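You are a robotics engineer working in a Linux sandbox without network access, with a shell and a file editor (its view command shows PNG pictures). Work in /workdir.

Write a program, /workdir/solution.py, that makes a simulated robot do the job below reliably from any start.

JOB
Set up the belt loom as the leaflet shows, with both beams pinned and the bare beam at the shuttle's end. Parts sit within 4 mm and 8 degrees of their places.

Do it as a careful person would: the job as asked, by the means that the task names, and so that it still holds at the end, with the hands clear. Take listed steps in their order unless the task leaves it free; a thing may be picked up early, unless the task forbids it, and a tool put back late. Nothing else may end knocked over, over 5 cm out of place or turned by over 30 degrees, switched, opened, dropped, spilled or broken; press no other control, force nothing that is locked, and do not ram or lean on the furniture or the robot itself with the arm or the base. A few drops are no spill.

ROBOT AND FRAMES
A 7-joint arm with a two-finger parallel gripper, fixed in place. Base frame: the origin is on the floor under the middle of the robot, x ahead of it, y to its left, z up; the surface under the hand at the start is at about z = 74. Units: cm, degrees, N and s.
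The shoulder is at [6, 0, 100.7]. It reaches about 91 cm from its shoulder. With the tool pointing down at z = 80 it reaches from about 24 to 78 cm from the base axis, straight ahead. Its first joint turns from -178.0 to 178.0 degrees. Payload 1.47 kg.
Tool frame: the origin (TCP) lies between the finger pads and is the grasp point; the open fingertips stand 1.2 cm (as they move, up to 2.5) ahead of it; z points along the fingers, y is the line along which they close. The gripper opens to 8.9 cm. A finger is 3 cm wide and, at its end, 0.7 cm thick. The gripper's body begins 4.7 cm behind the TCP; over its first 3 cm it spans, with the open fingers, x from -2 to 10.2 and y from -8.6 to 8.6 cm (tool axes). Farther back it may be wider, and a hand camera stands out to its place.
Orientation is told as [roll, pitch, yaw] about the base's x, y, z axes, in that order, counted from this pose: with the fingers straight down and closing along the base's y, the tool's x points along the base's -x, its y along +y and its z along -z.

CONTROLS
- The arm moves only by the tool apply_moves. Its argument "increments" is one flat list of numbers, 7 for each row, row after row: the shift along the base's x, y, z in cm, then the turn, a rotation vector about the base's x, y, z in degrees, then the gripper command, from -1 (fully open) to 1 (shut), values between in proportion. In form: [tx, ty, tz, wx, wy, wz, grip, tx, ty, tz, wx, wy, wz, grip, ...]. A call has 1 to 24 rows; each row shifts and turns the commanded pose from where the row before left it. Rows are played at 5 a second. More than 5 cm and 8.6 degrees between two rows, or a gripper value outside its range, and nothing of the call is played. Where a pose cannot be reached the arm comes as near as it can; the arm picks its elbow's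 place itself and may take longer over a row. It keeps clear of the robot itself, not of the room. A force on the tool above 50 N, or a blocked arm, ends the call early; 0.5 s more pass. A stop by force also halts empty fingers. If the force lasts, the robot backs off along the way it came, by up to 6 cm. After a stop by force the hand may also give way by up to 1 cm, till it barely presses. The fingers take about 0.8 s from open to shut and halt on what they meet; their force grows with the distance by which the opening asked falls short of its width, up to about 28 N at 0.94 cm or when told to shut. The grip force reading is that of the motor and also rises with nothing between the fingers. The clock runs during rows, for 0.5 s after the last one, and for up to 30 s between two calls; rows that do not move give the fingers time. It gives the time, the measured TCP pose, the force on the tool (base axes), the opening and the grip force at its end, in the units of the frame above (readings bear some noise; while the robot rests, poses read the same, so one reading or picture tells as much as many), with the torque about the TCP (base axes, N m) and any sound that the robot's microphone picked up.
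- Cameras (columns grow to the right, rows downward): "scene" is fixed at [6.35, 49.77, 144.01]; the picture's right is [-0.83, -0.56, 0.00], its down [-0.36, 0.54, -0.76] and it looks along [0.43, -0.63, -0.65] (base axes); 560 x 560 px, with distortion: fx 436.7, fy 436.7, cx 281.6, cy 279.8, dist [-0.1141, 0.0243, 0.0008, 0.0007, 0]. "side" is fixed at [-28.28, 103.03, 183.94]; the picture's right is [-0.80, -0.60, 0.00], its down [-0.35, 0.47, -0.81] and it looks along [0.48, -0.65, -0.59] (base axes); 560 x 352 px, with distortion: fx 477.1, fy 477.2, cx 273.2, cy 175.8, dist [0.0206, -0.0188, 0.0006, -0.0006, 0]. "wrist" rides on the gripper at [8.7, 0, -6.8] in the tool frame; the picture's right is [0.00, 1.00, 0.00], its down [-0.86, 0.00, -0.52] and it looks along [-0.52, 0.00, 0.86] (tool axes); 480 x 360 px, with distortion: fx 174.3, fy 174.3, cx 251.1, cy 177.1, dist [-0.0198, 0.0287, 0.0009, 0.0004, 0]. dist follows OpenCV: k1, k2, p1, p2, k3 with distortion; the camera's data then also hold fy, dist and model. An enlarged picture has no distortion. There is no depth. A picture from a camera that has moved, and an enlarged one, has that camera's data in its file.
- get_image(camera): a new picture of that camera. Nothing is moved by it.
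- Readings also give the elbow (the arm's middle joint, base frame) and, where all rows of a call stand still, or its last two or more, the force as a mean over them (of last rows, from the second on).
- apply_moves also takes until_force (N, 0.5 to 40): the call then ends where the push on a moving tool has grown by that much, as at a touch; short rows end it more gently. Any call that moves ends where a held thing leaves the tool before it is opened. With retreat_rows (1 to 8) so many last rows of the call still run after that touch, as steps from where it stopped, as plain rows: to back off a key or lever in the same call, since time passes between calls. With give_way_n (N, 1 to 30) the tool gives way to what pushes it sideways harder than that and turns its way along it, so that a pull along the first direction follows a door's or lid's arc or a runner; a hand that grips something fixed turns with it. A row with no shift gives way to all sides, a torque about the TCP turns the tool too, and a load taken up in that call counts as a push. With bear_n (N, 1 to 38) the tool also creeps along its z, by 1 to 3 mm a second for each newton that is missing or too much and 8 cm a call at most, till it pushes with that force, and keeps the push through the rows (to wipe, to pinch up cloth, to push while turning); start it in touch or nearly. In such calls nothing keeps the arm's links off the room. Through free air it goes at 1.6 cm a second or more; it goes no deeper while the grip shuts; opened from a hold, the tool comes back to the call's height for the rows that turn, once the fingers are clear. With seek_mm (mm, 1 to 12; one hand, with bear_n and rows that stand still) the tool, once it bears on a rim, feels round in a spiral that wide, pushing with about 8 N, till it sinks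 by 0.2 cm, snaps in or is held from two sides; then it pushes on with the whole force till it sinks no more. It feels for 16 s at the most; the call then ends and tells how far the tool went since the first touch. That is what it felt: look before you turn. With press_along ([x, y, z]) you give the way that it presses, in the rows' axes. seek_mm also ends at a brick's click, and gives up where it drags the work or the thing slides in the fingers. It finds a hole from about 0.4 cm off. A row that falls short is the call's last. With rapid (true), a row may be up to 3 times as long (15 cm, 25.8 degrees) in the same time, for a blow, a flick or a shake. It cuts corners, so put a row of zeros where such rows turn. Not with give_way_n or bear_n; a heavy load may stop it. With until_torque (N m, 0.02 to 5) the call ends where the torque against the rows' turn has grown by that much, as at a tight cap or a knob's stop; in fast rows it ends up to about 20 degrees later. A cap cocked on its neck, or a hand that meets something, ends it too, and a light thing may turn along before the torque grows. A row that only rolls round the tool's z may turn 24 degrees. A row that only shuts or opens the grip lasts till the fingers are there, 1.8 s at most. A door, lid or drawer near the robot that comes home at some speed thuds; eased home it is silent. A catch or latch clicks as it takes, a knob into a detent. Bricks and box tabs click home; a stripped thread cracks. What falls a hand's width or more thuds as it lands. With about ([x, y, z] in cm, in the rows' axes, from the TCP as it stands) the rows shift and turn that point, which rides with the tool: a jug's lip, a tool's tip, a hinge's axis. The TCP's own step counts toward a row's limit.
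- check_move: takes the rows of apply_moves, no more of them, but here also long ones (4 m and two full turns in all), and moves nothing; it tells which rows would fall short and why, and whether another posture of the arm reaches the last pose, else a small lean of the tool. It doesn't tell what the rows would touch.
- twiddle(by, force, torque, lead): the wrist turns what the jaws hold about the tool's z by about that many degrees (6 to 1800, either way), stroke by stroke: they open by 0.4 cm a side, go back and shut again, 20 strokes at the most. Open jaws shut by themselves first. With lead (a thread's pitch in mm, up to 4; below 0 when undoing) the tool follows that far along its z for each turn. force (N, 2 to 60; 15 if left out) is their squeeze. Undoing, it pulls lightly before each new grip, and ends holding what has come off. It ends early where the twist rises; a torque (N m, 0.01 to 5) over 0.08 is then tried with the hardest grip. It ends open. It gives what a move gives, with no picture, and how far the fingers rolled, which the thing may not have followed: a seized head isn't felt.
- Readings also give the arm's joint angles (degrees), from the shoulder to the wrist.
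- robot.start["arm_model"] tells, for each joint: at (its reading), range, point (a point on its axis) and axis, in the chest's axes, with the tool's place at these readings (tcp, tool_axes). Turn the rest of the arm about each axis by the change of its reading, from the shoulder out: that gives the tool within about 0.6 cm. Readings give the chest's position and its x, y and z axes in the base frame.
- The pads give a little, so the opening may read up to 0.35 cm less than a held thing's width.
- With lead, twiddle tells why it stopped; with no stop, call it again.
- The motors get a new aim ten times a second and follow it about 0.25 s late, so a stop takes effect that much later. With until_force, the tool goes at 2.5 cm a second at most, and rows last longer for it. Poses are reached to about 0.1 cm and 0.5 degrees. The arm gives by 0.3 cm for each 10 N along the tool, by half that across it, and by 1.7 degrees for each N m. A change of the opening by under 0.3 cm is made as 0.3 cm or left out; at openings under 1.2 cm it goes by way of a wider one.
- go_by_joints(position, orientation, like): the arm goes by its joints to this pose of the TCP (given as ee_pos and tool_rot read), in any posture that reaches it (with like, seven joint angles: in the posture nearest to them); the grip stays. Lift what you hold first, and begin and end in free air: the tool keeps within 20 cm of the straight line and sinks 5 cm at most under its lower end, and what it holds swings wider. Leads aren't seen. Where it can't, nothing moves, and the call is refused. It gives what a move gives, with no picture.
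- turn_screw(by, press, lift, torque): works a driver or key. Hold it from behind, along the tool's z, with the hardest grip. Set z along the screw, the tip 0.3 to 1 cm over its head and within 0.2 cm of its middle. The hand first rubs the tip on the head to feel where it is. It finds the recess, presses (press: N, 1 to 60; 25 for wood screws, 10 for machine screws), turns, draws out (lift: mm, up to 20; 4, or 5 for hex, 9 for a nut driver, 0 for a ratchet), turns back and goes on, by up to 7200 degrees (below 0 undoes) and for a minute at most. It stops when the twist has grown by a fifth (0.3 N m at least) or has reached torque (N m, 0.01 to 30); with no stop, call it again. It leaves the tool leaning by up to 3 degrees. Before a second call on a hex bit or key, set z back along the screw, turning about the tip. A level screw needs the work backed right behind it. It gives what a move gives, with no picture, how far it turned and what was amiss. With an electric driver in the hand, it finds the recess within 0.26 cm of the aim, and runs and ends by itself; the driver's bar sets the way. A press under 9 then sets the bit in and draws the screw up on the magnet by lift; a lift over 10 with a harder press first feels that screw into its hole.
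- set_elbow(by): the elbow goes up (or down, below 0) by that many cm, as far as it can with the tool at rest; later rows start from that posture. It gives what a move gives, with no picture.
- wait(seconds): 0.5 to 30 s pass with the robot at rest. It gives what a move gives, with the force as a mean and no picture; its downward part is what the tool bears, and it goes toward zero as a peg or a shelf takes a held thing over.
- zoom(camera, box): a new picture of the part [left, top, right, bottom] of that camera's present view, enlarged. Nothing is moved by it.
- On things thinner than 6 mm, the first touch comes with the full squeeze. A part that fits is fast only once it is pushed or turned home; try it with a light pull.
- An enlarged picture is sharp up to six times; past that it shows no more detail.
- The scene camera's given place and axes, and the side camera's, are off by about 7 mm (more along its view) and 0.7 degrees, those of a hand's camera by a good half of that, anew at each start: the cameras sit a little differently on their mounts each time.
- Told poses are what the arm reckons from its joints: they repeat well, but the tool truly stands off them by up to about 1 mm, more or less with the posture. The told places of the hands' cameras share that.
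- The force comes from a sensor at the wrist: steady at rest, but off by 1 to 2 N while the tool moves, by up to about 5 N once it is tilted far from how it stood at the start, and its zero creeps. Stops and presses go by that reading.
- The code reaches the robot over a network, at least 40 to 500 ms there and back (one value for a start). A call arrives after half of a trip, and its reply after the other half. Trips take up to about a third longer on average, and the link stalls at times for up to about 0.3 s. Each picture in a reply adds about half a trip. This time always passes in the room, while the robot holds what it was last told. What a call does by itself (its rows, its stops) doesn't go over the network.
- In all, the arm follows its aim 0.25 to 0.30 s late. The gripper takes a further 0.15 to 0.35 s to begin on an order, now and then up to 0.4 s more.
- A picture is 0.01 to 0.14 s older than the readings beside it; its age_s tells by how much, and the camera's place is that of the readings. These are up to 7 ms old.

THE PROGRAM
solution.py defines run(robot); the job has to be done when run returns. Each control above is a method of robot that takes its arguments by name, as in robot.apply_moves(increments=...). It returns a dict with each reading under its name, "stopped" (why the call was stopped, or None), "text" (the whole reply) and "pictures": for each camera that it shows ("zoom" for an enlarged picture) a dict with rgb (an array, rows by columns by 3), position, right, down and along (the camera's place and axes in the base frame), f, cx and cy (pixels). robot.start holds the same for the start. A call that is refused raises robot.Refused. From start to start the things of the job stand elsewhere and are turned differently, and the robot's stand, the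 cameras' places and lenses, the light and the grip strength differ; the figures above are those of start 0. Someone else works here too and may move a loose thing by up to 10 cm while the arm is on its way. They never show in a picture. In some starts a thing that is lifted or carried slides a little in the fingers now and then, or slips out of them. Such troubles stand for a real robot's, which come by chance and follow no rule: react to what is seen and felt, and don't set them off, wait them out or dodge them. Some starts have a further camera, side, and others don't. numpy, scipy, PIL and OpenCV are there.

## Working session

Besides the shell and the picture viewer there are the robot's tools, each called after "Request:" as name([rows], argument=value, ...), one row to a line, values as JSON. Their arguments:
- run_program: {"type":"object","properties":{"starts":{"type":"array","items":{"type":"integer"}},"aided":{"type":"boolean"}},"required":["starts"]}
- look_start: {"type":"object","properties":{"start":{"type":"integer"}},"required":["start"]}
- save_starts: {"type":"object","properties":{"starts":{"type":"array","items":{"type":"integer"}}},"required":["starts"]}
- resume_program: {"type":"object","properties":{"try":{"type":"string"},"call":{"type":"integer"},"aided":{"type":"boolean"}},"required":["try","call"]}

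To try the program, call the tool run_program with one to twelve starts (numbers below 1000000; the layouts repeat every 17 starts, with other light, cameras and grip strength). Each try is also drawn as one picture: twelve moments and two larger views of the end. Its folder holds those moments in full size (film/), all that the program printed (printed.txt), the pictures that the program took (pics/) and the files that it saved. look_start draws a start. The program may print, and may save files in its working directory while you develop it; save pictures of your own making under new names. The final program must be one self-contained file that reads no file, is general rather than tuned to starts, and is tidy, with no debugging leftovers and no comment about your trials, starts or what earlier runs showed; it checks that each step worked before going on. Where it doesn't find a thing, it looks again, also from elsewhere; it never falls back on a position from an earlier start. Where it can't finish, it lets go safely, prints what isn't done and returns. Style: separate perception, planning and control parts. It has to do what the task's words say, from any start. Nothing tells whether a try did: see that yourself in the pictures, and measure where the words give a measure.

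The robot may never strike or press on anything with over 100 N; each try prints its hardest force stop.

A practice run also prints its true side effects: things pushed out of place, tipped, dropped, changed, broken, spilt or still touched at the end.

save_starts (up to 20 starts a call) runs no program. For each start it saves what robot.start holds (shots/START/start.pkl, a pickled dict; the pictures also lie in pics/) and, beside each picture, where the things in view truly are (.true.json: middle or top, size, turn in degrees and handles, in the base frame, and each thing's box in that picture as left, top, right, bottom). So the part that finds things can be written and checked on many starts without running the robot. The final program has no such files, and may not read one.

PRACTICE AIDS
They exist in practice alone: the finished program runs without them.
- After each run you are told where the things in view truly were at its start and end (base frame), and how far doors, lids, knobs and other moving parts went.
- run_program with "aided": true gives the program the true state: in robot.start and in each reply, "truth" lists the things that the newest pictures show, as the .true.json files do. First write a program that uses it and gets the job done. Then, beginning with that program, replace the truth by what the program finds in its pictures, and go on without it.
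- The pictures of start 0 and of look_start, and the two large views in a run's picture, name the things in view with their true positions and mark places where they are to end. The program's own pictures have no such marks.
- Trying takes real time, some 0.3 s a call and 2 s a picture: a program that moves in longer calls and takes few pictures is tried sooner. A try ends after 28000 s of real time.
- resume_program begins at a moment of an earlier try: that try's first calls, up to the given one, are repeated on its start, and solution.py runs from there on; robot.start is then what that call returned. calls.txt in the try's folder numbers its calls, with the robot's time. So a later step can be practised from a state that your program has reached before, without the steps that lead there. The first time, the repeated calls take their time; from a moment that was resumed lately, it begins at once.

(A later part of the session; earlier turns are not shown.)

```bash
cd /workdir && sed -n 420,800p src/20_perception.py
```

```text
class Volume:
    """The space over some ground through which no view sees the table's paint."""

    CELL = 0.5
    CORNER = np.array([0.0, -90.0, TABLE_TOP - 0.25])
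    CELLS = (240, 360, 72)
    STRIDES = np.array([CELLS[1] * CELLS[2], CELLS[2], 1])

    def __init__(self, views, ground, height, known=()):
        layers = []
        for level in np.arange(self.CELL / 2, height, self.CELL):
            points = ground + level * UP
            for view in views:
                points = points[view.materials_at(points) & PAINT == 0]
            layers.append(points)
        self.points = np.vstack(layers)
        self.seen = np.column_stack([view.materials_at(self.points) for view in views])
        self.explain(known)

    def explain(self, bodies):
        """Take away what the bodies account for."""
        for body in bodies:
            left = length(self.points - body.centre) > body.shape.radius + 1
            left[~left] = body.gap(self.points[~left]) > 0.1
            self.points, self.seen = self.points[left], self.seen[left]

    def shares(self, materials):
        """For each point, the share of the views that see one of the materials there."""
        looks = np.count_nonzero(self.seen, axis=1)
        return np.count_nonzero(self.seen & materials, axis=1) / np.maximum(looks, 3)

    def index(self, offsets):
        return np.round(offsets / self.CELL).astype(int) @ self.STRIDES

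    def evidence(self, kind):
        """A function that rates a pose of this kind, when shifted sideways by each of some spots."""
        cells = np.zeros(np.prod(self.CELLS), np.float32)
        cells.put(self.index(self.points - self.CORNER), self.shares(kind.palette) ** 2, mode='clip')

        def rate(pose, spots=np.zeros((1, 3)), thinning=1):
            inside, outside = (
                cells.take(self.index(spots)[:, None] + self.index(carry(pose, points[::thinning]) - self.CORNER),
                           mode='clip').mean(axis=1) for points in probes(kind.shape))
            return inside - outside

        return rate

    def guesses(self, kind, stands):
        """Scores and poses at which a thing of this kind could rest, best first."""
        rate = self.evidence(kind)
        found = [(1.35 * rate(pose)[0], pose) for pose in berth_poses(kind, stands)]
        for rest in kind.rests:
            core = kind.shape.solids[-1 if rest[2, 2] < -0.5 else 0]
            likely = self.points[self.shares(core.material) > 0.3]
            surfaces = np.full(len(likely), TABLE_TOP)
            for stand in stands:
                surfaces[stand.underlies(likely)] = stand.centre[2] + stand.shape.corners[:, 2].max()
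            for surface in np.unique(surfaces):
                lying = raised(rest, kind.resting(rest, surface))
                anchor = carry(lying, core.centre)
                spots = likely[(surfaces == surface) & (abs(likely[:, 2] - anchor[2]) <= self.CELL / 2)] * (1 - UP)
                for yaw in range(0, 360, 6):
                    found += self.peaks(rate, yawed(yaw) @ frame(anchor * (UP - 1)) @ lying, spots)
        return sorted(found, key=lambda guess: -guess[0])

    def leaning_guesses(self, kind):
        """The same for a part that has come to rest at any angle, against something else."""
        rate, core = self.evidence(kind), kind.shape.solids[0]
        merit = self.shares(core.material) + 2 * self.shares(kind.palette)
        likely, merit = self.points[merit > 1.4], merit[merit > 1.4]
        _, tiles, bulk = np.unique(likely[:, :2] // 6, axis=0, return_inverse=True, return_counts=True)
        spots = likely[np.argsort(bulk[tiles.ravel()] / 1000 - merit)[:4000]] - self.CORNER * UP
        found = []
        for turn in Rotation.random(1500, random_state=0).as_rotvec(degrees=True):
            found += self.peaks(rate, frame(self.CORNER * UP, turn) @ frame(-core.centre), spots)
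        return sorted(found, key=lambda guess: -guess[0])

    @staticmethod
    def peaks(rate, pose, spots):
        spots = spots[np.argsort(-rate(pose, spots, 8))[:60]]
        scores = rate(pose, spots)
        while len(scores) and scores.max() > 0.1:
            spot = spots[scores.argmax()]
            yield scores.max(), frame(spot) @ pose
            scores[length(spots - spot) < 2.5] = 0


# The support at which a fit is worth a closer look, may be believed, or is beyond doubt.
FAINT, CREDIBLE, SURE = 0.25, 0.36, 0.57
RESTING = (0.3, 0.3, 0.06, 0.5, 0.5, 7.0)
LEANING = (0.3, 0.3, 0.3, 7.0, 7.0, 7.0)


def best_fit(kind, poses, views, screens, spread=RESTING):
    """Fit a thing of this kind from each of the poses; give the one that the views bear out best.

    In doubt it is an upright one, or the first.
    """
    def merit(body):
        holes = hole_support(body, views, screens) if kind in BEAMS else 0
        return body.support * (1 + 0.15 * holes) + 0.03 * body.pose[2, 2] + 0.02 * (body is bodies[0])

    bodies = [Body(kind, pose) for pose in poses]
    for body in bodies:
        for _ in range(2 if spread is LEANING else 1):
            Fit(views, {body: spread}, screens).search(1.2).refine(0.5, 0.25, 0.12, 0.06)
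        body.pose = max(body.pose @ kind.twins, key=lambda twin: twin[2, 1] + twin[2, 2])
        sunk = kind in PARTS and body.corners[:, 2].min() < TABLE_TOP - 0.35
        body.support = 0.0 if sunk else support(body, views, screens)
        note('guess', kind.name, body.pose, body.support)  # DEV
    return max(bodies, key=merit)


def plausible(body, views, known):
    """Whether the body is not inside a known one, nor mostly hidden, nor afloat in the air."""
    points = carry(body.pose, probes(body.shape)[0])
    shown, whole = (sum(len(view.showing(points, screens, 60)[0]) for view in views) for screens in (known, []))
    skin = carry(body.pose, body.shape.skin[0])
    gaps = [other.gap(skin).min() for other in known if body.near(other)]
    return not body.clashes(known) and shown > 0.25 * whole and min([skin[:, 2].min() - TABLE_TOP, *gaps]) < 0.7


def find(kind, count, guesses, views, known, spread=RESTING):
    """Bodies of this kind at the likeliest spots, best first; the search ends when so many are sure."""
    found = []
    while guesses and len(found) < count + 6 and sum(body.support > SURE for body in found) < count:
        top_score, top_pose = guesses[0]
        if Body(kind, top_pose).clashes(known, 0.3):
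            guesses = guesses[1:]
            continue
        near = [length(pose[:2, 3] - top_pose[:2, 3]) < 0.6 * kind.shape.radius for _, pose in guesses]
        rivals = []
        for score, pose in itertools.compress(guesses, near):
            if len(rivals) == 8 or (rivals and score < 0.6 * top_score):
                break
            if all(kind.mismatch(pose, other)[1] > 20 or abs(pose[2, 3] - other[2, 3]) > 0.5
                   for other in rivals):
                rivals.append(pose)
        body = best_fit(kind, rivals, views, known, spread)
        if spread is LEANING:
            body = best_fit(kind, body.pose @ kind.lookalikes, views, known, spread)
        note('spot', kind.name, top_score, len(rivals), body.pose, body.support)  # DEV
        body.support *= kind not in PARTS or plausible(body, views, known)
        found.append(body)
        guesses = list(itertools.compress(guesses, np.logical_not(near)))
        if body.support > 0.4:
            guesses = [guess for guess in guesses if not Body(kind, guess[1]).clashes([body])]
    return sorted(found, key=lambda body: -body.support)


def spread_about(pivot, body, spread):
    """The ways in which a body may be off, given along and about the axes of another pose."""
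    axes = pivot[:3, :3]
    swing = np.radians(np.cross(axes.T, body.centre - pivot[:3, 3])).T
    return np.block([[axes, swing], [np.zeros((3, 3)), axes]]) * spread


def levelled(body):
    """The body's pose, set flat on the table."""
    yaw = np.degrees(np.arctan2(body.pose[1, 0], body.pose[0, 0]))
    return frame((*body.centre[:2], body.kind.resting(np.eye(4))), (0, 0, yaw))


def fit_held(part, view, hand):
    """Fit a part between the fingers, where it may have slid. Tells whether it was made out."""
    pads = hand.pose @ frame((0, 0, 1.5))

    def fitted(pose, slide):
        body = Body(part.kind, pose)
        spread = spread_about(pads, body, (slide, 0.1, slide, 0.7, 10 * slide, 0.7))
        Fit([view], {body: spread}).refine(0.25, 0.15, 0.08, 0.04, 0.04)
        body.support = edge_support(body, [view], [])
        return body

    unmoved = fitted(part.pose, 0.08)
    for slide, twists in ((1.0, np.linspace(-8, 8, 13)), (2.6, np.linspace(-50, 50, 55))):
        steps = np.arange(-slide, slide, 0.1)
        shifts = np.array(list(itertools.product(steps, [0], steps))) @ pads[:3, :3].T
        turns = [pads @ frame(turn=(0, twist, 0)) @ inverse(pads) @ unmoved.pose for twist in twists]
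        best = max((fitted(pose, 0.4) for pose in scan(part.shape, view, turns, shifts)),
                   key=lambda body: body.support, default=unmoved)
        note('held', difference(inverse(hand.pose) @ unmoved.pose, inverse(hand.pose) @ part.pose), unmoved.support, difference(inverse(hand.pose) @ best.pose, inverse(hand.pose) @ part.pose)[::2], best.support)  # DEV
        best = best if best.support > unmoved.support + 0.02 else unmoved
        if best.support > 0.6 and length(best.centre - part.centre) < 0.3:
            break
    if best.support > 0.52:
        part.pose = best.pose
    return best.support > 0.52


class Bench:
    """What is known of the things on the table."""

    def __init__(self):
        self.bodies, self.refuted = [], []
        self.table = self.paint = np.zeros((0, 3))

    def all(self, *kinds):
        return [body for body in self.bodies if body.kind in kinds]

    def besides(self, body):
        return [other for other in self.bodies if other is not body]

    def missing(self, held):
        """How many things of each kind are neither known on the table nor held."""
        return Counter({kind: kind.count for kind in KINDS}) - Counter(
            body.kind for body in (*self.bodies, held) if body)

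    @property
    def base(self):
        return self.all(BASE)[0]

    def seat(self, berth, like):
        """The pose of a part in a berth of the loom, turned most like a given pose."""
        return berth.kind.twin_nearest(self.base.pose @ berth.pose, like)

    def occupant(self, berth):
        """The part that sits properly in a berth of the loom."""
        for body in self.all(berth.kind) if self.all(BASE) else []:
            offset = difference(inverse(self.seat(berth, body.pose)) @ body.pose, np.eye(4))
            if np.all(abs(offset) < PLAY[body.kind]):
                return body
        return None

    def fitted(self):
        return [part for part in map(self.occupant, LOOM) if part]

    def loose(self):
        fitted = self.fitted()
        return [part for part in self.all(*PARTS) if part not in fitted]

    def open_berths(self):
        return [berth for berth in LOOM if not self.occupant(berth)]

    def calibrate(self, views):
        """Fit the camera's seat on its mount to the base. Tells whether the base was found."""
        camera = views[0].camera
        if not self.bodies:
            camera.balance(views)
            self.bodies = find(BASE, 1, Volume(views, table_top(views)[0], 6).guesses(BASE, []), views, [])[:1]
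        for base in self.bodies:
            base.pose = levelled(base)
            spreads = {base: (1, 1, 0.01, 0.01, 0.01, 3), camera: (0.4, 0.4, 1, 0.4, 0.4, 0.4)}
            Fit(views, spreads).refine(2, 1.5, 1, 0.7, 0.5, 0.3, 0.2, 0.1, 0.05)
            note('calibrate', camera.pose, base.pose, support(base, views, []))  # DEV
        self.bodies = [base for base in self.bodies if support(base, views, []) > 0.5]
        return bool(self.bodies)

    def review(self, views):
        """Keep only the things that are still where they were."""
        loom = self.all(BASE) + self.fitted()
        if loom:
            self.refit_base(views)
        for body in self.bodies:
            if body not in loom:
                Fit(views, {body: RESTING}, self.bodies).refine(0.25, 0.12, 0.06)
        note('kept', [(body.kind.name[:5], support(body, views, self.bodies)) for body in self.bodies])  # DEV
        needed = {body: 0.42 if body in loom else 0.3 if self.berthed(body) else 0.5 for body in self.bodies}
        self.bodies = [body for body in self.bodies if support(body, views, self.bodies) > needed[body]]

    def berthed(self, body):
        return any(length(pose[:3, 3] - body.centre) < 0.5 for pose in berth_poses(body.kind, self.all(*STANDS)))

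    def refute(self, part):
        """Forget a part, and want a closer look before believing it to be there again."""
        self.bodies.remove(part)
        self.refuted.append(part)

    def trusts(self, body):
        """Whether a body seen from afar can do without a closer look."""
        if any(other.kind is body.kind and length(other.centre - body.centre) < 1.5 for other in self.refuted):
            return False
        if body.kind not in PARTS:
            return body.support > CREDIBLE
        needed = 0.45 if self.berthed(body) else SURE if apart(body.pose, levelled(body)) < 0.5 else 1
        return body.support > needed and not body.clashes(self.bodies)

    def sift(self, found, held):
        """Add the missing bodies that can be trusted, and give the parts that need a closer look."""
        for body in sorted(found, key=lambda body: -body.support):
            if body.support > FAINT and body.kind in self.missing(held):
                note('found', body.kind.name, body.pose, body.support)  # DEV
                if self.trusts(body):
                    self.bodies.append(body)
                elif body.kind in PARTS and not body.clashes(self.bodies):
                    yield body

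    def survey(self, views, held):
        """Search for the things that are missing, giving the parts that need a closer look one by one."""
        self.review(views)
        self.table, self.paint = table_top(views)
        low = Volume(views, self.table[length(self.table[:, :2]) < 100], 15, self.bodies)
        for kind, count in self.missing(held).items():
            volume = low
            if kind is LEAFLET:
                ground = np.unique([*self.table, *self.table + (15, 0, 0)], axis=0)
                volume = Volume(views, ground, 27, self.bodies)
            found = find(kind, count, volume.guesses(kind, self.all(*STANDS)), views, self.bodies)
            weak = [body for body in found if body.support < 0.45 and kind in PARTS]
            yield from self.sift([body for body in found if body not in weak], held)
            if kind in PARTS and kind in self.missing(held):
                low.explain(self.all(kind))
                leaning = find(kind, 1, low.leaning_guesses(kind), views, self.bodies, LEANING)
                yield from self.sift(weak + leaning, held)
            low.explain(self.all(kind))
        for base in self.all(BASE):
            base.pose = max(base.pose @ BASE.lookalikes, key=self.count_fitted)

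    def examine(self, lead, views):
        """Search close views for a part in any pose near a lead, and add it if it is there."""
        kind, reach = lead.kind, lead.shape.radius + 4
        volume = Volume(views, self.table[length((self.table - lead.centre)[:, :2]) < reach], 15, self.bodies)
        resting = find(kind, 1, volume.guesses(kind, self.all(*STANDS)), views, self.bodies)
        found = [*resting, best_fit(kind, lead.pose @ kind.lookalikes, views, self.bodies, LEANING)]
        if max(body.support for body in found) < 0.65:
            found += find(kind, 1, volume.leaning_guesses(kind), views, self.bodies, LEANING)
        for body in found:
            body.support *= length(body.centre - lead.centre) < reach and plausible(body, views, self.bodies)
        best = max(found, key=lambda body: body.support + 0.06 * (body in resting))
        note('examine', kind.name, lead.pose, lead.support, best.pose, best.support, edge_support(best, views, self.bodies))  # DEV
        show('examine', views, [best, lead], self.bodies)  # DEV
        if best.support > CREDIBLE and edge_support(best, views, self.bodies) > 0.52:
            self.bodies.append(best)

    def count_fitted(self, base_pose):
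        """How many parts are in their places with the base at that pose: they tell which way round it is."""
        self.base.pose = base_pose
        return len(self.fitted())

    def stranger_near(self, point, view):
        """Whether something now hides table that was bare, close to the point."""
        known = cv2.dilate(view.silhouette(self.bodies + view.screens), np.ones((19, 19)))
        things = (view.materials & (OAK | WALNUT | GREY | RED) > 0) & (known == 0)
        things = cv2.morphologyEx(np.uint8(things), cv2.MORPH_OPEN, np.ones((7, 7)))
        area = view.sample(things, self.paint[length((self.paint - point)[:, :2]) < 14]).sum() * Volume.CELL ** 2
        note('stranger', area)  # DEV
        return area > 4

    def inspect(self, part, poses, views, screens=(), spread=(0.2, 0.2, 0.06, 0.5, 0.5, 4.0)):
        """Fit a part afresh to close views, from each of the poses. Tells whether it is there."""
        screens = [*self.besides(part), *screens]
        best = best_fit(part.kind, poses, views, screens, spread)
        edges = edge_support(best, views, screens)
        note('inspect', part.kind.name, best.pose, difference(best.pose, part.pose), best.support, edges)  # DEV
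        show('inspect', views, [best], screens)  # DEV
        there = best.support > CREDIBLE and edges > 0.5
        if there:
            part.pose = best.pose
        return there

    def inspect_seated(self, part, berth, views, screens=()):
        """The same for a part that should be in a berth."""
        seat = self.seat(berth, part.pose)
        rolls = (0, *np.outer((9, 18, 27, 45, 65, 90), (-1, 1)).flat) if part.kind in BEAMS else (0,)
        spread = spread_about(seat, Body(part.kind, seat), np.minimum(np.divide(PLAY[part.kind], 3), 4))
        poses = [*(seat @ frame(turn=(0, roll, 0)) for roll in rolls), part.pose]
        return self.inspect(part, poses, views, screens, spread)

    def refit_base(self, views, screens=()):
        """Fit the base afresh, together with the parts in it. Tells whether it is there."""
        base, fitted = self.base, self.fitted()
        screens, before = [*self.bodies, *screens], base.pose
        fit = Fit(views, {base: (0.15, 0.15, 0.08, 0.04, 0.04, 0.2)}, screens,
                  [part for part in fitted if part.kind in (SHUTTLE, *POSTS)])
        fit.priors = [levelled(base)]
        fit.search(0.5).refine(0.2, 0.1, 0.05, 0.05)
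        for part in set(fitted) - set(fit.riders):
            part.pose = base.pose @ inverse(before) @ part.pose
        note('base', difference(base.pose, before), support(base, views, screens))  # DEV
        return support(base, views, screens) > 0.42
```

```bash
cd /workdir && cat src/30_planning.py
```

```text
# ======================================================================================
# Planning
# ======================================================================================

FINGERS_DOWN = frame(turn=(0, 180, 0))
HOVER = 7.0
CRUISE = TABLE_TOP + 16


def pointing(yaw, tilt=0.0, roll=0.0):
    """The tool's turn: fingers down, leant about the closing line, then across it, then yawed."""
    return yawed(yaw) @ frame(turn=(roll, 0, 0)) @ FINGERS_DOWN @ frame(turn=(0, tilt, 0))


def survey_poses(turn):
    """Tool poses from which the hand camera sees all of the table that the arm can reach.

    Each turn gives other ones.
    """
    swivel, back = (0, 18, -18)[turn % 3], (0, 7, 3)[turn % 3]
    rows = ((90, -12, 35, (-43, -17, 18)), (180, 8, 32, (37, 0, -38)), (270, -12, 35, (-20, 15, 42)))
    return [frame((54 - back - y * y / 200, y, TABLE_TOP + height)) @ pointing(yaw + swivel, tilt)
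            for yaw, tilt, height, ys in rows for y in ys]


class Linkage:
    """The arm's kinematics."""

    def __init__(self, start):
        model, chest = start['arm_model'], frame(start['chest position'])
        chest[:3, :3] = np.transpose(start['chest axes'])
        tool = frame(model['tcp'])
        tool[:3, :3] = np.transpose(model['tool_axes'])
        self.tool = chest @ tool
        self.readings, self.ranges = np.array(model['at']), np.array(model['range'])
        self.points = carry(chest, np.array(model['point']))
        self.axes = unit(np.array(model['axis']) @ chest[:3, :3].T)
        self.shoulder, elbow, wrist = self.points[[1, 3, 5]]
        self.span = length(elbow - self.shoulder) + length(wrist - elbow)

    def forward(self, joints):
        """The tool's pose, and the point and axis of each joint."""
        moved, points, axes = np.eye(4), [], []
        for point, axis, angle in zip(self.points, self.axes, joints - self.readings):
            points.append(carry(moved, point))
            axes.append(moved[:3, :3] @ axis)
            turn = frame(turn=axis * angle)
            turn[:3, 3] = point - turn[:3, :3] @ point
            moved = moved @ turn
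        return moved @ self.tool, np.array(points), np.array(axes)

    def posture(self, tool):
        """Joint angles that reach the pose comfortably with the elbow up, or None."""
        x, y, _ = tool[:3, 3] - 24 * tool[:3, 2] - self.shoulder
        azimuth, yaw = np.degrees([np.arctan2(y, x), np.arctan2(-tool[0, 1], tool[1, 1])])
        joints, used = np.array([azimuth, 10, 0, 105, 0, 85, 180 + azimuth - yaw]), [0, 1, 3, 4, 5, 6]
        for _ in range(14):
            pose, points, axes = self.forward(joints)
            error = difference(tool, pose)
            if length(error) < 0.05:
                joints[6] = (joints[6] + 180) % 360 - 180
                inside = np.all((joints > self.ranges[:, 0] + 7) & (joints < self.ranges[:, 1] - 7))
                bent = length(points[5] - self.shoulder) < self.span - 0.8 and joints[5] > 10
                return joints if inside and bent else None
            slopes = np.hstack([np.radians(np.cross(axes, pose[:3, 3] - points)), axes])[used].T
            step = np.linalg.solve(slopes.T @ slopes + 1e-4 * np.eye(6), slopes.T @ error)
            joints[used] += step * min(1, 30 / abs(step).max())
        return None


class Terrain:
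    """The height of everything on the table, widened by several margins.

    Parts count as a little higher than they are, so that the fingers never graze them.
    """

    CELL = 0.25
    CORNER = np.array([-20.0, -100.0])
    CELLS = np.array([560, 800])
    CROWDING = {1.75: 0.0, 1.0: 0.7, 0.5: 2.0, 0.25: 5.0, 0.0: LAST_RESORT}
    WIDE = 4.0

    def __init__(self, bodies):
        heights = np.full(self.CELLS, TABLE_TOP, np.float32)
        for body in bodies:
            points = carry(body.pose, body.shape.skin[0])
            np.maximum.at(heights, self.cells(points), np.float32(points[:, 2] + 0.35 * (body.kind in PARTS)))
        heights = cv2.morphologyEx(heights, cv2.MORPH_CLOSE, np.ones((3, 3)))
        self.maps = {}
        for margin in (*self.CROWDING, self.WIDE):
            size = 2 * round(margin / self.CELL) + 1
            self.maps[margin] = cv2.dilate(heights, cv2.getStructuringElement(cv2.MORPH_ELLIPSE, (size, size)))

    def cells(self, points):
        cells = ((points[:, :2] - self.CORNER) / self.CELL).astype(int)
        return tuple(np.clip(cells, 0, self.CELLS - 1).T)

    def headroom(self, points, margin):
        return (points[:, 2] - self.maps[margin][self.cells(points)]).min()

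    def crowding(self, points):
        """The cost of coming straight down to these points."""
        return next((cost for margin, cost in self.CROWDING.items() if self.headroom(points, margin) > -0.05),
                    np.inf)

    def room(self, points):
        """How far each point is from the nearest thing."""
        bare = self.maps[self.CELL] <= TABLE_TOP
        return self.CELL * ndimage.distance_transform_edt(bare)[self.cells(points)]


@lru_cache(maxsize=None)
def hand_points(opening):
    solids = fingers(opening).shape.solids
    return np.vstack([PALM, *(solid.skin(0.35 if solid.centre[2] > -1 else 0.8) for solid in solids)])


# A way to hold a part: the tool's pose in the part's frame as it takes it and as it holds it,
# and the width between the pads. Grips of one style differ only in how the hand is turned.
Grip = namedtuple('Grip', 'cost style taking pose width')
# One pick and place; slack is how much wider than the part the fingers open at either end.
Plan = namedtuple('Plan', 'cost part grip goal berth pick_slack place_slack')
NO_PLAN = Plan(np.inf, *[None] * 6)


@lru_cache(maxsize=None)
def grips(kind):
    handling, found = HANDLING[kind], []
    tilts = np.union1d(handling.tilts, np.negative(handling.tilts))
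    bites = [*((depth, 0) for depth in handling.depths), *handling.nips]
    for hold in handling.holds:
        for place, (depth, side), (spin, roll), tilt in itertools.product(hold.places, bites, hold.turns, tilts):
            cost = hold.cost + hold.places.index(place) + 1.5 * bites.index((depth, side)) + 2 * bool(roll)
            pose = frame((0, *place)) @ pointing(spin, tilt, roll) @ frame((side, 0, depth - FINGERTIP))
            grip = Grip(cost, (kind, hold.width, place, depth), pose, pose, hold.width)
            found += [grip, *(grip._replace(cost=cost + LAST_RESORT, taking=frame(turn=skew) @ pose)
                              for skew in handling.skews)]
    return found


def alike(kind, pose):
    return pose @ kind.twins[::5 if kind in (PIN, ROD) else 1]


def nearby(parts, places):
    """Those of the parts that are within a hand's width of the places, nearest first."""
    gaps = {part: part.gap(places).min() for part in parts}
    return sorted((part for part in gaps if gaps[part] < 8), key=gaps.get)


def lean(tool):
    return np.degrees(np.arccos(np.clip(-tool[..., 2, 2], -1, 1)))


def lean_cost(tool):
    return np.where(lean(tool) < 62, (lean(tool) / 18) ** 2, np.inf)


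def releasing(tool, berth):
    """Where the tool lets go, given where it would seat the part.

    A pin slides the last bit by itself, so that the fingers stay off the beam.
    """
    pose = tool.copy()
    if berth and berth.kind is PIN:
        pose[..., 2, 3] += 0.3 + lean(tool) / 40
    return pose


class Planner:
    """Chooses grips, places to set things down, and routes."""

    SLACKS = {2.0: 0.0, 1.3: 0.5, 0.8: 1.5, 3.6: 1.0}
    REGRIP = 16

    def __init__(self, linkage, bench):
        self.linkage, self.bench = linkage, bench
        self.failed_styles = Counter()

    def terrain(self, without=None):
        return Terrain(self.bench.besides(without))

    def strain(self, tool, terrain):
        """The cost of working at a pose, for the arm."""
        if length((carry(tool, PALM) - self.linkage.shoulder)[:, :2]).min() < 10:
            return np.inf
        low = self.linkage.posture(tool)
        high = None if low is None else self.linkage.posture(raised(tool, HOVER + 2))
        if high is None:
            return np.inf
        points = self.linkage.forward(low)[1]
        if terrain.headroom(np.linspace(points[3], points[5], 8), Terrain.WIDE) < 7:
            return np.inf
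        spare = self.linkage.span - length(self.linkage.forward(high)[1][5] - self.linkage.shoulder)
        return max(0, 3 - spare) + max(0, abs(low[6]) - 150) / 20 + max(0, 28 - low[5]) / 8

    def approach(self, tool, width, part, terrain):
        """The cost of opening or shutting the hand round a part, and the slack to open it by.

        The open hand comes and goes vertically, so none of it may lie under the part.
        """
        def hand(opening):
            return carry(tool, hand_points(round(opening, 1)))

        shut = terrain.crowding(hand(width))
        choices = [(cost + max(shut, terrain.crowding(hand(width + slack))), slack)
                   for slack, cost in self.SLACKS.items() if shut < np.inf]
        for cost, slack in sorted(choices):
            if cost < np.inf and not part.hides(hand(width + slack - 0.5), part.centre + 1000 * UP).any():
                return cost + self.strain(tool, terrain), slack
        return np.inf, None

    def transfer(self, part, start, goal, berth, terrain, limit):
        """The cheapest way to take a part from one pose to another, if it is under the limit."""
        ends, choices = alike(part.kind, goal), [grip for grip in grips(part.kind) if grip.cost < limit]
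        if not choices:
            return NO_PLAN
        costs = np.array([grip.cost + 0.8 * self.failed_styles[grip.style] ** 2 for grip in choices])
        picks = start @ np.array([grip.taking for grip in choices])
        places = releasing(ends @ np.array([[grip.pose] for grip in choices]), berth)
        bounds = (costs + lean_cost(picks))[:, None] + lean_cost(places)
        known = {}

        def approach(tool, width, pose):
            key = (width, *np.round(tool[:3], 2).ravel())
            if key not in known:
                known[key] = self.approach(tool, width, Body(part.kind, pose), terrain)
            return known[key]

        best = NO_PLAN
        for row, column in zip(*np.unravel_index(np.argsort(bounds, axis=None), bounds.shape)):
            grip, bound = choices[row], bounds[row, column]
            if bound >= limit:
                break
            picking, pick_slack = approach(picks[row], grip.width, start)
            if bound + picking < limit:
                placing, place_slack = approach(places[row, column], grip.width, goal)
                if bound + picking + placing < limit:
                    limit = bound + picking + placing
                    best = Plan(limit, part, grip, ends[column], berth, pick_slack, place_slack)
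        return best

    def free_spots(self, terrain, count=2):
        """Bare places on the table that are handy for the arm."""
        spots = self.bench.table[::7]
        outline = cv2.convexHull(np.float32(spots[:, :2]))
        inset = [cv2.pointPolygonTest(outline, spot[:2], True) for spot in spots]
        reach = length((spots - self.linkage.shoulder)[:, :2])
        merit = np.minimum(np.minimum(terrain.room(spots), inset), 13) - 0.25 * abs(reach - 46)
        for _ in range(count):
            spot = spots[merit.argmax()]
            yield spot
            merit[length(spots - spot) < 15] = -np.inf

    def layovers(self, kind, rests, terrain):
        """Poses in which a part can be set down on the bare table, each without a berth."""
        for spot, rest, yaw in itertools.product(self.free_spots(terrain), rests, range(0, 360, 45)):
            pose = frame((*spot[:2], kind.resting(rest)), (0, 0, yaw)) @ rest
            if terrain.crowding(carry(pose, kind.shape.skin[0])) == 0:
                yield pose, None

    def stopovers(self, berth, terrain):
        """Where a part can be gripped anew on its way to a berth; a beam also in its own slots."""
        yield from self.layovers(berth.kind, berth.kind.rests, terrain)
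        for roll in (-30, 30, -45, 45, -60, 60, -90, 90) if berth.kind in BEAMS else ():
            rolled = berth._replace(pose=berth.pose @ frame(turn=(0, roll, 0)))
            yield self.bench.base.pose @ rolled.pose, rolled

    def fitting(self, parts, berths, limit):
        """The best move that brings one of the parts to one of the berths, or on its way there."""
        best = NO_PLAN
        tasks = [(part, self.bench.base.pose @ berth.pose, berth, terrain)
                 for part, terrain in zip(parts, map(self.terrain, parts)) for berth in berths]
        for part, seat, berth, terrain in tasks:
            plan = self.transfer(part, part.pose, seat, berth, terrain, min(limit, best.cost))
            best = plan if plan.cost < best.cost else best
        limit = min(limit, best.cost - self.REGRIP)
        for part, seat, berth, terrain in tasks:
            for pose, stop in self.stopovers(berth, terrain) if limit > 0 else ():
                first = self.transfer(part, part.pose, pose, stop, terrain, limit)
                if first is not NO_PLAN:
                    second = self.transfer(part, pose, seat, berth, terrain, limit - first.cost)
                    if second is not NO_PLAN:
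                        best, limit = first, first.cost + second.cost
        return best

    def clearing(self, parts, limit):
        """The best move that takes the first of the parts that can be got at to a bare place."""
        best = NO_PLAN
        for part in parts:
            terrain = self.terrain(part)
            for rest in part.kind.rests:
                for pose, _ in self.layovers(part.kind, [rest], self.terrain()):
                    plan = self.transfer(part, part.pose, pose, None, terrain, min(limit, best.cost))
                    best = plan if plan.cost < best.cost else best
                if best is not NO_PLAN:
                    return best
        return best

    def due_berths(self):
        """The open berths of the leaflet's earliest step that is not done."""
        berths = self.bench.open_berths()
        return [berth for berth in berths if berth.kind is berths[0].kind]

    def uncovered(self, part):
        """Whether nothing is over the part, so that it can be lifted out."""
        points = carry(part.pose, part.shape.skin[0])
        return not any(other.hides(points, part.centre + 1000 * UP).any()
                       for other in self.bench.besides(part) if other.kind in (*BEAMS, PIN, ROD))

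    def next_move(self, undoing):
        """Fit a part that is due; but first take off what lies loose on the loom or is in the way.

        With undoing, a fitted part that is in the way may come out again, too.
        """
        berths, loose = self.due_berths(), self.bench.loose()
        strays = [part for part in loose if self.bench.base.underlies(part.corners).any()]
        due = [part for part in strays or loose if part.kind is berths[0].kind]
        places = np.array([part.centre for part in due + strays]
                          + [(self.bench.base.pose @ berth.pose)[:3, 3] for berth in berths])
        for limit in (LAST_RESORT, np.inf) if due or strays else ():
            plan = self.fitting(due, berths, limit)
            if plan is NO_PLAN:
                neighbours = nearby([part for part in loose if part not in due], places)
                plan = self.clearing(dict.fromkeys(strays + neighbours + due), limit)
            if plan is not NO_PLAN:
                return plan
        if undoing and strays:
            return self.clearing(nearby(filter(self.uncovered, self.bench.fitted()), strays[0].centre[None]), np.inf)
        return NO_PLAN

    def onward(self, part, grip):
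        """Where best to take a part that is already held: to a berth, else to a bare place."""
        terrain = self.terrain()
        berths = [(self.bench.seat(berth, part.pose), berth) for berth in self.due_berths()
                  if berth.kind is part.kind]
        for goals in (berths, self.layovers(part.kind, part.kind.rests, terrain)):
            best = NO_PLAN
            for goal, berth in goals:
                for end in alike(part.kind, goal):
                    tool = releasing(end @ grip.pose, berth)
                    if lean_cost(tool) < best.cost:
                        cost, slack = self.approach(tool, grip.width, Body(part.kind, end), terrain)
                        if cost + lean_cost(tool) < best.cost:
                            best = Plan(cost + lean_cost(tool), part, grip, end, berth, None, slack)
            if best is not NO_PLAN:
                break
        return best

    def blind_goal(self):
        """A tool pose with the fingertips just over bare table, for a part that is held anyhow."""
        terrain = self.terrain()
        poses = [raised(frame(spot), FINGERTIP + 0.3) @ pointing(yaw)
                 for spot in self.free_spots(terrain) for yaw in range(0, 360, 90)]
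        return min(poses, key=lambda pose: terrain.crowding(carry(pose, PALM)) + self.strain(pose, terrain))

    def aloft(self, tool, load, height, inward):
        """The pose lifted until all of the load is above a height, and drawn in towards mid reach."""
        pose = raised(tool, max(0, height - carry(tool, load)[:, 2].min()))
        radial = (tool[:3, 3] - self.linkage.shoulder) * (1 - UP)
        pose[:3, 3] -= unit(radial) * np.clip(length(radial) - 42, -inward, inward)
        return pose

    def route(self, start, end, load):
        """Two poses above the start and the end, between which the arm can swing by its joints."""
        terrain = self.terrain()
        for extra, inward in ((0, 0), (0, 4), (0, 9), (6, 9), (6, 16), (14, 16), (14, 30)):
            poses = [self.aloft(tool, load, CRUISE + extra, inward) for tool in (start, end)]
            postures = [self.linkage.posture(pose) for pose in poses]
            if any(posture is None for posture in postures):
                continue
            path = (self.linkage.forward(joints)[0] for joints in np.linspace(*postures, 25))
            if all(terrain.headroom(carry(pose, load), Terrain.WIDE) > 2 for pose in path):
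                return poses
        return poses

    def viewpoints(self, target, load):
        """Tool poses from which the hand camera sees a point closely from three sides."""
        terrain = self.terrain()
        x, y, _ = target - self.linkage.shoulder
        azimuth = np.degrees(np.arctan2(y, x))
        for side, tilt in ((270, -15), (180, 15), (90, -15)):
            ideal = frame(target) @ pointing(azimuth + side, tilt) @ frame((2, 0, -19))
            for inward in range(0, 30, 4):
                pose = self.aloft(ideal, load, CRUISE, inward)
                if terrain.headroom(carry(pose, load), Terrain.WIDE) > 2 and self.strain(pose, terrain) < np.inf:
                    yield pose
                    break
```

```bash
cd /workdir && cat src/40_control.py
```

```text
# ======================================================================================
# Control
# ======================================================================================

class Setback(Exception):
    """A step did not go as planned."""


class Arm:
    """Moves the tool and the fingers, and takes pictures with the hand camera."""

    FULL_OPENING = 8.88

    def __init__(self, robot):
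        self.robot, self.reading = robot, robot.start
        self.linkage = Linkage(robot.start)
        self.grip = -1.0
        self.camera = Camera(robot.start['pictures']['wrist'], self.tool)

    @property
    def tool(self):
        turn = Rotation.from_euler('xyz', self.reading['tool_rot'], degrees=True)
        return frame(self.reading['ee_pos'], turn.as_rotvec(degrees=True)) @ FINGERS_DOWN

    @property
    def width(self):
        return round(self.reading['width'], 1)

    @property
    def hand(self):
        return Body(fingers(self.width), self.tool)

    def play(self, steps, **options):
        """Play rows of steps. Tells whether all of them ran."""
        for first in range(0, len(steps), 24):
            rows = [float(value) for step in steps[first:first + 24] for value in (*step, self.grip)]
            self.reading = self.robot.apply_moves(increments=rows, **options)
            if self.reading['stopped']:
                note('stopped', self.reading['stopped'][8:60], self.reading['force'], self.tool)  # DEV
                return False
        return True

    def move(self, pose, pace=3.0, **options):
        """Go straight to a pose, at so many centimetres a row."""
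        step = difference(pose, self.tool)
        count = int(max(length(step[:3]) / pace, length(step[3:]) / 7)) + 1
        return self.play([step / count] * count, **options)

    def settle(self, pose, tolerance=0.03):
        """Go to a pose, correcting for the friction in the joints until the tool stands over it."""
        for _ in range(8):
            self.move(pose, 0.5)
            if length(difference(pose, self.tool)[:2]) < tolerance:
                break
        note('settle', _, difference(self.tool, pose))  # DEV

    def bear_down(self, **options):
        self.play(np.zeros((2, 6)), bear_n=7, press_along=[0, 0, -1], **options)

    def swing(self, pose, splits=3):
        """Go to a pose by the joints. Tells whether the tool got there.

        A way that is refused is halved. Its smallest pieces are gone straight, as the arm then
        steers its elbow round the robot's own body.
        """
        start, end = self.linkage.posture(self.tool), self.linkage.posture(pose)
        if end is None:
            raise Setback('a pose is out of reach')
        turn = Rotation.from_matrix((pose @ FINGERS_DOWN.T)[:3, :3]).as_euler('xyz', degrees=True)
        try:
            self.reading = self.robot.go_by_joints(position=pose[:3, 3].tolist(), orientation=turn.tolist(),
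                                                   like=end.tolist())
        except self.robot.Refused:
            note('detour', splits)  # DEV
            if not splits or start is None:
                return self.move(pose, 1.5)
            halfway = self.linkage.forward((start + end) / 2)[0]
            return self.swing(halfway, splits - 1) and self.swing(pose, splits - 1)
        if self.reading['stopped']: note('swing stopped', self.reading['stopped'])  # DEV
        return not self.reading['stopped']

    def open_to(self, width):
        self.grip = float(np.clip(1 - 2 * width / self.FULL_OPENING, -1, 1))
        self.play([np.zeros(6)])

    def look(self, points=None):
        """A view of the points, or else of all that lies in front of the fingers."""
        if points is None:
            points = carry(self.tool, np.array([[16, -26, 26], [16, 26, 26], [-22, 0, 26]]))
        reply = self.robot.zoom(camera='wrist', box=self.camera.box_round(points, self.tool))
        return View(self.camera, reply['pictures']['zoom'], [self.hand])


class Job:
    """Builds the loom part by part, checking each step and looking round afresh after a setback."""

    PATIENCE = 36
    SHIFTS = ((0, 0), (-0.08, 0), (0.08, 0), (-0.2, 0), (0.2, 0), (0, 0.1), (0, -0.1))

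    def __init__(self, robot):
        self.arm, self.bench = Arm(robot), Bench()
        self.planner = Planner(self.arm.linkage, self.bench)
        self.troubles = (Setback, robot.Refused)
        self.surveys = self.fumbles = 0
        self.calibrated = self.just_surveyed = False
        self.held = self.grip = None

    # Getting about

    def carried(self):
        """The held part, at its present pose."""
        self.held.pose = self.arm.tool @ inverse(self.grip.pose)
        return self.held

    def load(self):
        """Points on the hand and on what it holds, in the tool's frame."""
        points = hand_points(self.arm.width)
        if self.held:
            points = np.vstack([points, carry(inverse(self.grip.pose), self.held.shape.skin[0])])
        return points

    def check_hold(self):
        if self.held and self.arm.width < self.grip.width - 0.6:
            name, self.held = self.held.kind.name, None
            raise Setback(f'the {name} slipped out of the fingers')

    def insist(self, arrived):
        self.check_hold()
        if not arrived:
            raise Setback('the arm was stopped on its way')

    def cross(self, pose):
        """Go up, and across above everything to a place over the pose."""
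        lifted, over = self.planner.route(self.arm.tool, pose, self.load())
        if apart(lifted, self.arm.tool) > 0.5:
            self.insist(self.arm.move(lifted))
        self.insist(self.arm.swing(over))

    def rise(self):
        self.arm.move(raised(self.arm.tool, np.clip(CRUISE + 5 - self.arm.tool[2, 3], 0, HOVER)), 1.5)

    # Looking

    def look_at(self, *bodies):
        return self.arm.look(np.vstack([body.corners for body in bodies]))

    def views_from(self, poses, points=None):
        if not self.held:
            self.arm.open_to(self.arm.FULL_OPENING)
        views = []
        for pose in poses:
            self.cross(pose)
            if apart(pose, self.arm.tool) > 1:
                self.insist(self.arm.move(pose))
            views.append(self.arm.look(points))
            if self.held:
                views[-1].ignore(Body(self.held.kind, self.carried().pose))
        return views

    def loom_views(self):
        base = self.bench.base
        return self.views_from(self.planner.viewpoints(base.centre + 3 * UP, self.load()),
                               np.vstack([base.corners, base.corners + 6 * UP]))

    def examine(self, lead):
        around = lead.centre + (lead.shape.radius + 3) * np.vstack([np.eye(3), -np.eye(3)])
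        views = self.views_from(self.planner.viewpoints(lead.centre, self.load()), around)
        if views:
            self.bench.examine(lead, views)

    def survey(self):
        """Look over the whole table, and again from elsewhere while a part is missing."""
        for _ in range(3):
            views = self.views_from(survey_poses(self.surveys))
            self.surveys += 1
            if not self.calibrated and self.bench.calibrate(views):
                self.calibrated = self.bench.calibrate(self.loom_views() + views)
            for lead in self.bench.survey(views, self.held) if self.calibrated else ():
                self.examine(lead)
            show('survey', views, self.bench.bodies, [])  # DEV
            if not set(self.bench.missing(self.held)) & {BASE, *PARTS}:
                break
        if not self.bench.all(BASE):
            raise Setback('the base was not found')
        self.just_surveyed = True

    def approach(self, pose, height):
        """Go to a height over the pose, if a look from above shows nothing new round it."""
        self.cross(raised(pose, height))
        surveyed, self.just_surveyed = self.just_surveyed, False
        if not surveyed:
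            spot = pose[:3, 3] * (1 - UP) + TABLE_TOP * UP
            view = self.arm.look(spot + np.c_[circle(14), np.zeros(24)])
            if self.held:
                view.ignore(self.carried())
            if self.bench.stranger_near(spot, view):
                show('stranger', [view], self.bench.bodies, [])  # DEV
                raise Setback('something on the table has been moved')
        self.insist(self.arm.move(raised(pose, height), 2.0))

    # Picking

    def close_in(self, plan):
        """Come down over the part, looking on the way. Gives the pose to grip it at, if the plan holds."""
        part, grip = plan.part, plan.grip
        planned = part.pose @ grip.taking
        tips = carry(planned, hand_points(self.arm.width))[:, 2].min()
        above = min(part.corners[:, 2].max() + 0.8 - tips, HOVER - 1)
        for height, options in ((above, {'pace': 1.5}), (0.5, {'pace': 0.5, 'until_force': 5})):
            if not self.bench.inspect(part, part.pose @ part.kind.lookalikes, [self.look_at(part)]):
                self.bench.refute(part)
                raise Setback(f'the {part.kind.name} is not where it was seen')
            part.pose = part.kind.twin_nearest(part.pose, planned @ inverse(grip.taking))
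            tool = part.pose @ grip.taking
            if apart(tool, planned) > 1.2 or part in self.bench.fitted():
                return None
            self.insist(self.arm.move(raised(tool, height), **options))
        return tool

    def pick(self, plan):
        """Take up the plan's part. Tells whether it did; if not, the part lies otherwise than it seemed."""
        part, grip = plan.part, plan.grip
        self.arm.open_to(grip.width + plan.pick_slack)
        self.approach(part.pose @ grip.taking, HOVER)
        self.planner.failed_styles[grip.style] += 1
        tool = self.close_in(plan)
        if tool is None:
            self.rise()
            return False
        self.arm.settle(raised(tool, 0.5), 0.08)
        if not self.arm.move(tool, 0.15, until_force=4):
            self.arm.move(raised(self.arm.tool, 0.08))
        note('at pick', difference(self.arm.tool, tool)[:3], self.arm.reading['force'])  # DEV
        self.arm.open_to(0)
        note('shut', self.arm.reading['width'], self.arm.reading['force'])  # DEV
        if abs(self.arm.width - grip.width) > 0.4:
            self.arm.open_to(max(self.arm.width, grip.width) + plan.pick_slack)
            self.bench.refute(part)
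            raise Setback(f'the fingers did not get the {part.kind.name}')
        self.bench.bodies.remove(part)
        miss = (inverse(tool) @ self.arm.tool)[:3, 3]
        self.held, self.grip = part, grip._replace(pose=grip.pose @ frame(miss * (1, 0, 1)))
        self.fumbles = 0
        self.planner.failed_styles.clear()
        self.insist(self.arm.move(raised(self.arm.tool, 3.5), 0.7))
        return True

    # Placing

    def beam_under(self, pin_seat):
        return min(((self.bench.occupant(berth), berth) for berth in LOOM if berth.kind in BEAMS),
                   key=lambda pair: length(self.bench.seat(pair[1], pin_seat)[:3, 3] - pin_seat[:3, 3]))

    def sight(self, plan):
        """Fit the loom and the held part in the same views.

        Gives two poses of the tool: the one over which the part enters, and the one that seats it.
        """
        part, goal = self.carried(), plan.goal
        views = [self.arm.look(np.vstack([part.corners + UP, part.corners - 2 * UP]))]
        if not fit_held(part, views[0], self.arm.hand):
            show('sight', views, self.bench.bodies + [part], [])  # DEV
            raise Setback(f'the {part.kind.name} cannot be made out between the fingers')
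        self.grip = self.grip._replace(pose=inverse(part.pose) @ self.arm.tool)
        offset = np.zeros(3)
        if plan.berth:
            views.append(self.look_at(self.bench.base))
            if not self.bench.refit_base(views, [part]):
                raise Setback('the base is no longer where it was')
            goal = self.bench.seat(plan.berth, goal)
        if plan.berth and part.kind is PIN:
            beam, berth = self.beam_under(goal)
            if not beam or not self.bench.inspect_seated(beam, berth, views, [part]):
                raise Setback('a beam is out of its slots')
            offset = min((carry(beam.pose, np.array([0, y, 1.2])) - goal[:3, 3] for y in (-7.8, 7.8)), key=length)
        show('sight', views, self.bench.bodies + [part], [])  # DEV
        note('sight', difference(part.pose, goal), offset)  # DEV
        return frame(offset * (1 - UP)) @ goal @ self.grip.pose, goal @ self.grip.pose

    def beam_tipped(self, plan):
        """Whether the pin has pushed the beam's end down instead of entering its hole."""
        beam, berth = self.beam_under(plan.goal)
        return not self.bench.inspect_seated(beam, berth, [self.look_at(beam)], [self.carried()])

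    def lower(self, plan, entering, seated):
        """Lower the held part into its berth by feel. Tells whether it went in."""
        arm, kind, lowest = self.arm, self.held.kind, releasing(seated, plan.berth)
        entry = HANDLING[kind].entry
        home = lowest[2, 3] + PLAY[kind][2]
        arm.settle(raised(entering, entry + 0.25))
        going = arm.move(raised(entering, entry - 0.35), 0.12, until_force=8)
        note('entered', going, difference(arm.tool, entering)[:3], arm.reading['force'])  # DEV
        if going and kind is PIN:
            going = not self.beam_tipped(plan) and arm.move(raised(seated, entry - 1.5), 0.2, until_force=8)
        if going:
            arm.move(lowest if kind is PIN else raised(lowest, -0.15), 0.25, until_force=6)
        self.check_hold()
        for options in ({}, {'seek_mm': 3}):
            if kind in POSTS and home < arm.tool[2, 3] < home + entry:
                arm.bear_down(**options)
                note('seek' if options else 'bear', difference(arm.tool, seated)[:3])  # DEV
                self.check_hold()
        note('lowered', difference(arm.tool, seated)[:3], arm.reading['force'])  # DEV
        return arm.tool[2, 3] < home

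    def insert(self, plan, entering):
        """Try until the part goes in: each miss is followed by a try where the chamfer pushed it to."""
        for shift in self.SHIFTS:
            offset = self.arm.tool[:3, :2] @ shift * (1 - UP)
            for _ in range(2):
                self.insist(self.arm.move(raised(entering, HANDLING[self.held.kind].entry + 0.8), 0.7))
                entering, seated = self.sight(plan)
                if self.lower(plan, frame(offset) @ entering, frame(offset) @ seated):
                    return
                offset = np.clip(difference(self.arm.tool, entering)[:3], -0.3, 0.3) * (1 - UP)
        raise Setback(f'the {self.held.kind.name} does not go in')

    def let_go(self, slack):
        self.bench.bodies.append(self.carried())
        self.held = None
        self.arm.open_to(self.grip.width + slack)
        self.arm.move(raised(self.arm.tool, HOVER), 1.5)

    def set_aside(self):
        """Put the held part down by feel alone, on bare table if that can be reached."""
        goal = self.planner.blind_goal()
        with contextlib.suppress(*self.troubles):
            self.cross(raised(goal, 2 * self.held.shape.radius))
        if self.held:
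            self.arm.move(raised(self.arm.tool, goal[2, 3] - self.arm.tool[2, 3]), 0.5, until_force=4)
            self.let_go(3.0)

    def check(self, plan):
        part = plan.part
        views = [self.look_at(part)]
        if plan.berth:
            views.append(self.look_at(self.bench.base))
            seen = self.bench.refit_base(views) and self.bench.inspect_seated(part, plan.berth, views)
        else:
            seen = self.bench.inspect(part, [plan.goal, part.pose], views)
        note('check', inverse(self.bench.base.pose) @ part.pose)  # DEV
        if not seen:
            self.bench.bodies.remove(part)
            raise Setback(f'the {part.kind.name} is not where it was put')

    def place(self, plan):
        """Put the held part in its place, unless it has slid so far that a new plan is needed."""
        planned = plan.goal @ self.grip.pose
        self.approach(planned, 3.5 + (HANDLING[self.held.kind].entry if plan.berth else 0))
        entering, seated = self.sight(plan)
        if apart(seated, planned) > 0.6:
            return
        if plan.berth:
            self.insert(plan, entering)
        else:
            self.insist(self.arm.move(raised(seated, 0.6), 0.5, until_force=6))
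            self.arm.move(raised(seated, -0.3), 0.12, until_force=3)
        self.let_go(plan.place_slack)
        self.check(plan)

    # The whole job

    def step(self):
        if self.held:
            plan = self.planner.onward(self.carried(), self.grip)
        else:
            plan = self.planner.next_move(undoing=self.fumbles > 1)
        if plan is NO_PLAN:
            for part in itertools.filterfalse(self.bench.berthed, self.bench.loose()) if not self.held else ():
                self.bench.refute(part)
            raise Setback(f'no way was found to fit the {self.planner.due_berths()[0].kind.name}')
        note('==== plan', plan.part.kind.name, plan.cost, plan.part.pose @ plan.grip.pose, plan.goal @ plan.grip.pose, plan.pick_slack, plan.place_slack, bool(plan.berth))  # DEV
        if self.held or self.pick(plan):
            self.place(plan)

    def confirm(self):
        """Look at the finished loom from three sides. Tells whether every part is in its place."""
        views = self.loom_views()
        if not self.bench.refit_base(views):
            raise Setback('the base is no longer where it was')
        for berth in LOOM:
            part = self.bench.occupant(berth)
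            if part and not self.bench.inspect_seated(part, berth, views):
                self.bench.bodies.remove(part)
                raise Setback(f'a {part.kind.name} is out of its place')
            note('final', berth.kind.name, part and difference(inverse(self.bench.seat(berth, part.pose)) @ part.pose, np.eye(4)))  # DEV
        return not self.bench.open_berths()

    def take_stock(self):
        """Get clear and look round. A part that would not go in twice is put down, to be taken anew."""
        self.rise()
        self.fumbles += 1
        if self.held and self.fumbles > 2:
            self.set_aside()
        self.survey()

    def work(self):
        """Build the loom. Gives None when it is done, or else the last setback."""
        unsure, best, tries, last = True, 0, 0, 'no headway was made'
        allowance = self.PATIENCE
        while tries + self.surveys < allowance:
            tries += 1
            try:
                if unsure:
                    self.take_stock()
                    unsure = False
                if self.held or self.bench.open_berths():
                    self.step()
                elif self.confirm():
                    return None
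            except self.troubles as trouble:
                note('SETBACK', trouble)  # DEV
                unsure, last = True, trouble
            if len(self.bench.fitted()) > best:
                best, allowance = len(self.bench.fitted()), tries + self.surveys + self.PATIENCE
        return last

    def give_up(self, reason):
        """Put down what is held, get clear and tell what is not done."""
        undone = Counter(berth.kind.name for berth in self.bench.open_berths())
        with contextlib.suppress(*self.troubles):
            self.rise()
            if self.held:
                self.set_aside()
        print(f'The loom is not finished, as {reason}. Not seen in place:',
              ', '.join(f'{count} x {name}' for name, count in undone.items()) or 'the last check failed')


def run(robot):
    job = Job(robot)
    reason = job.work()
    if reason:
        job.give_up(reason)
```

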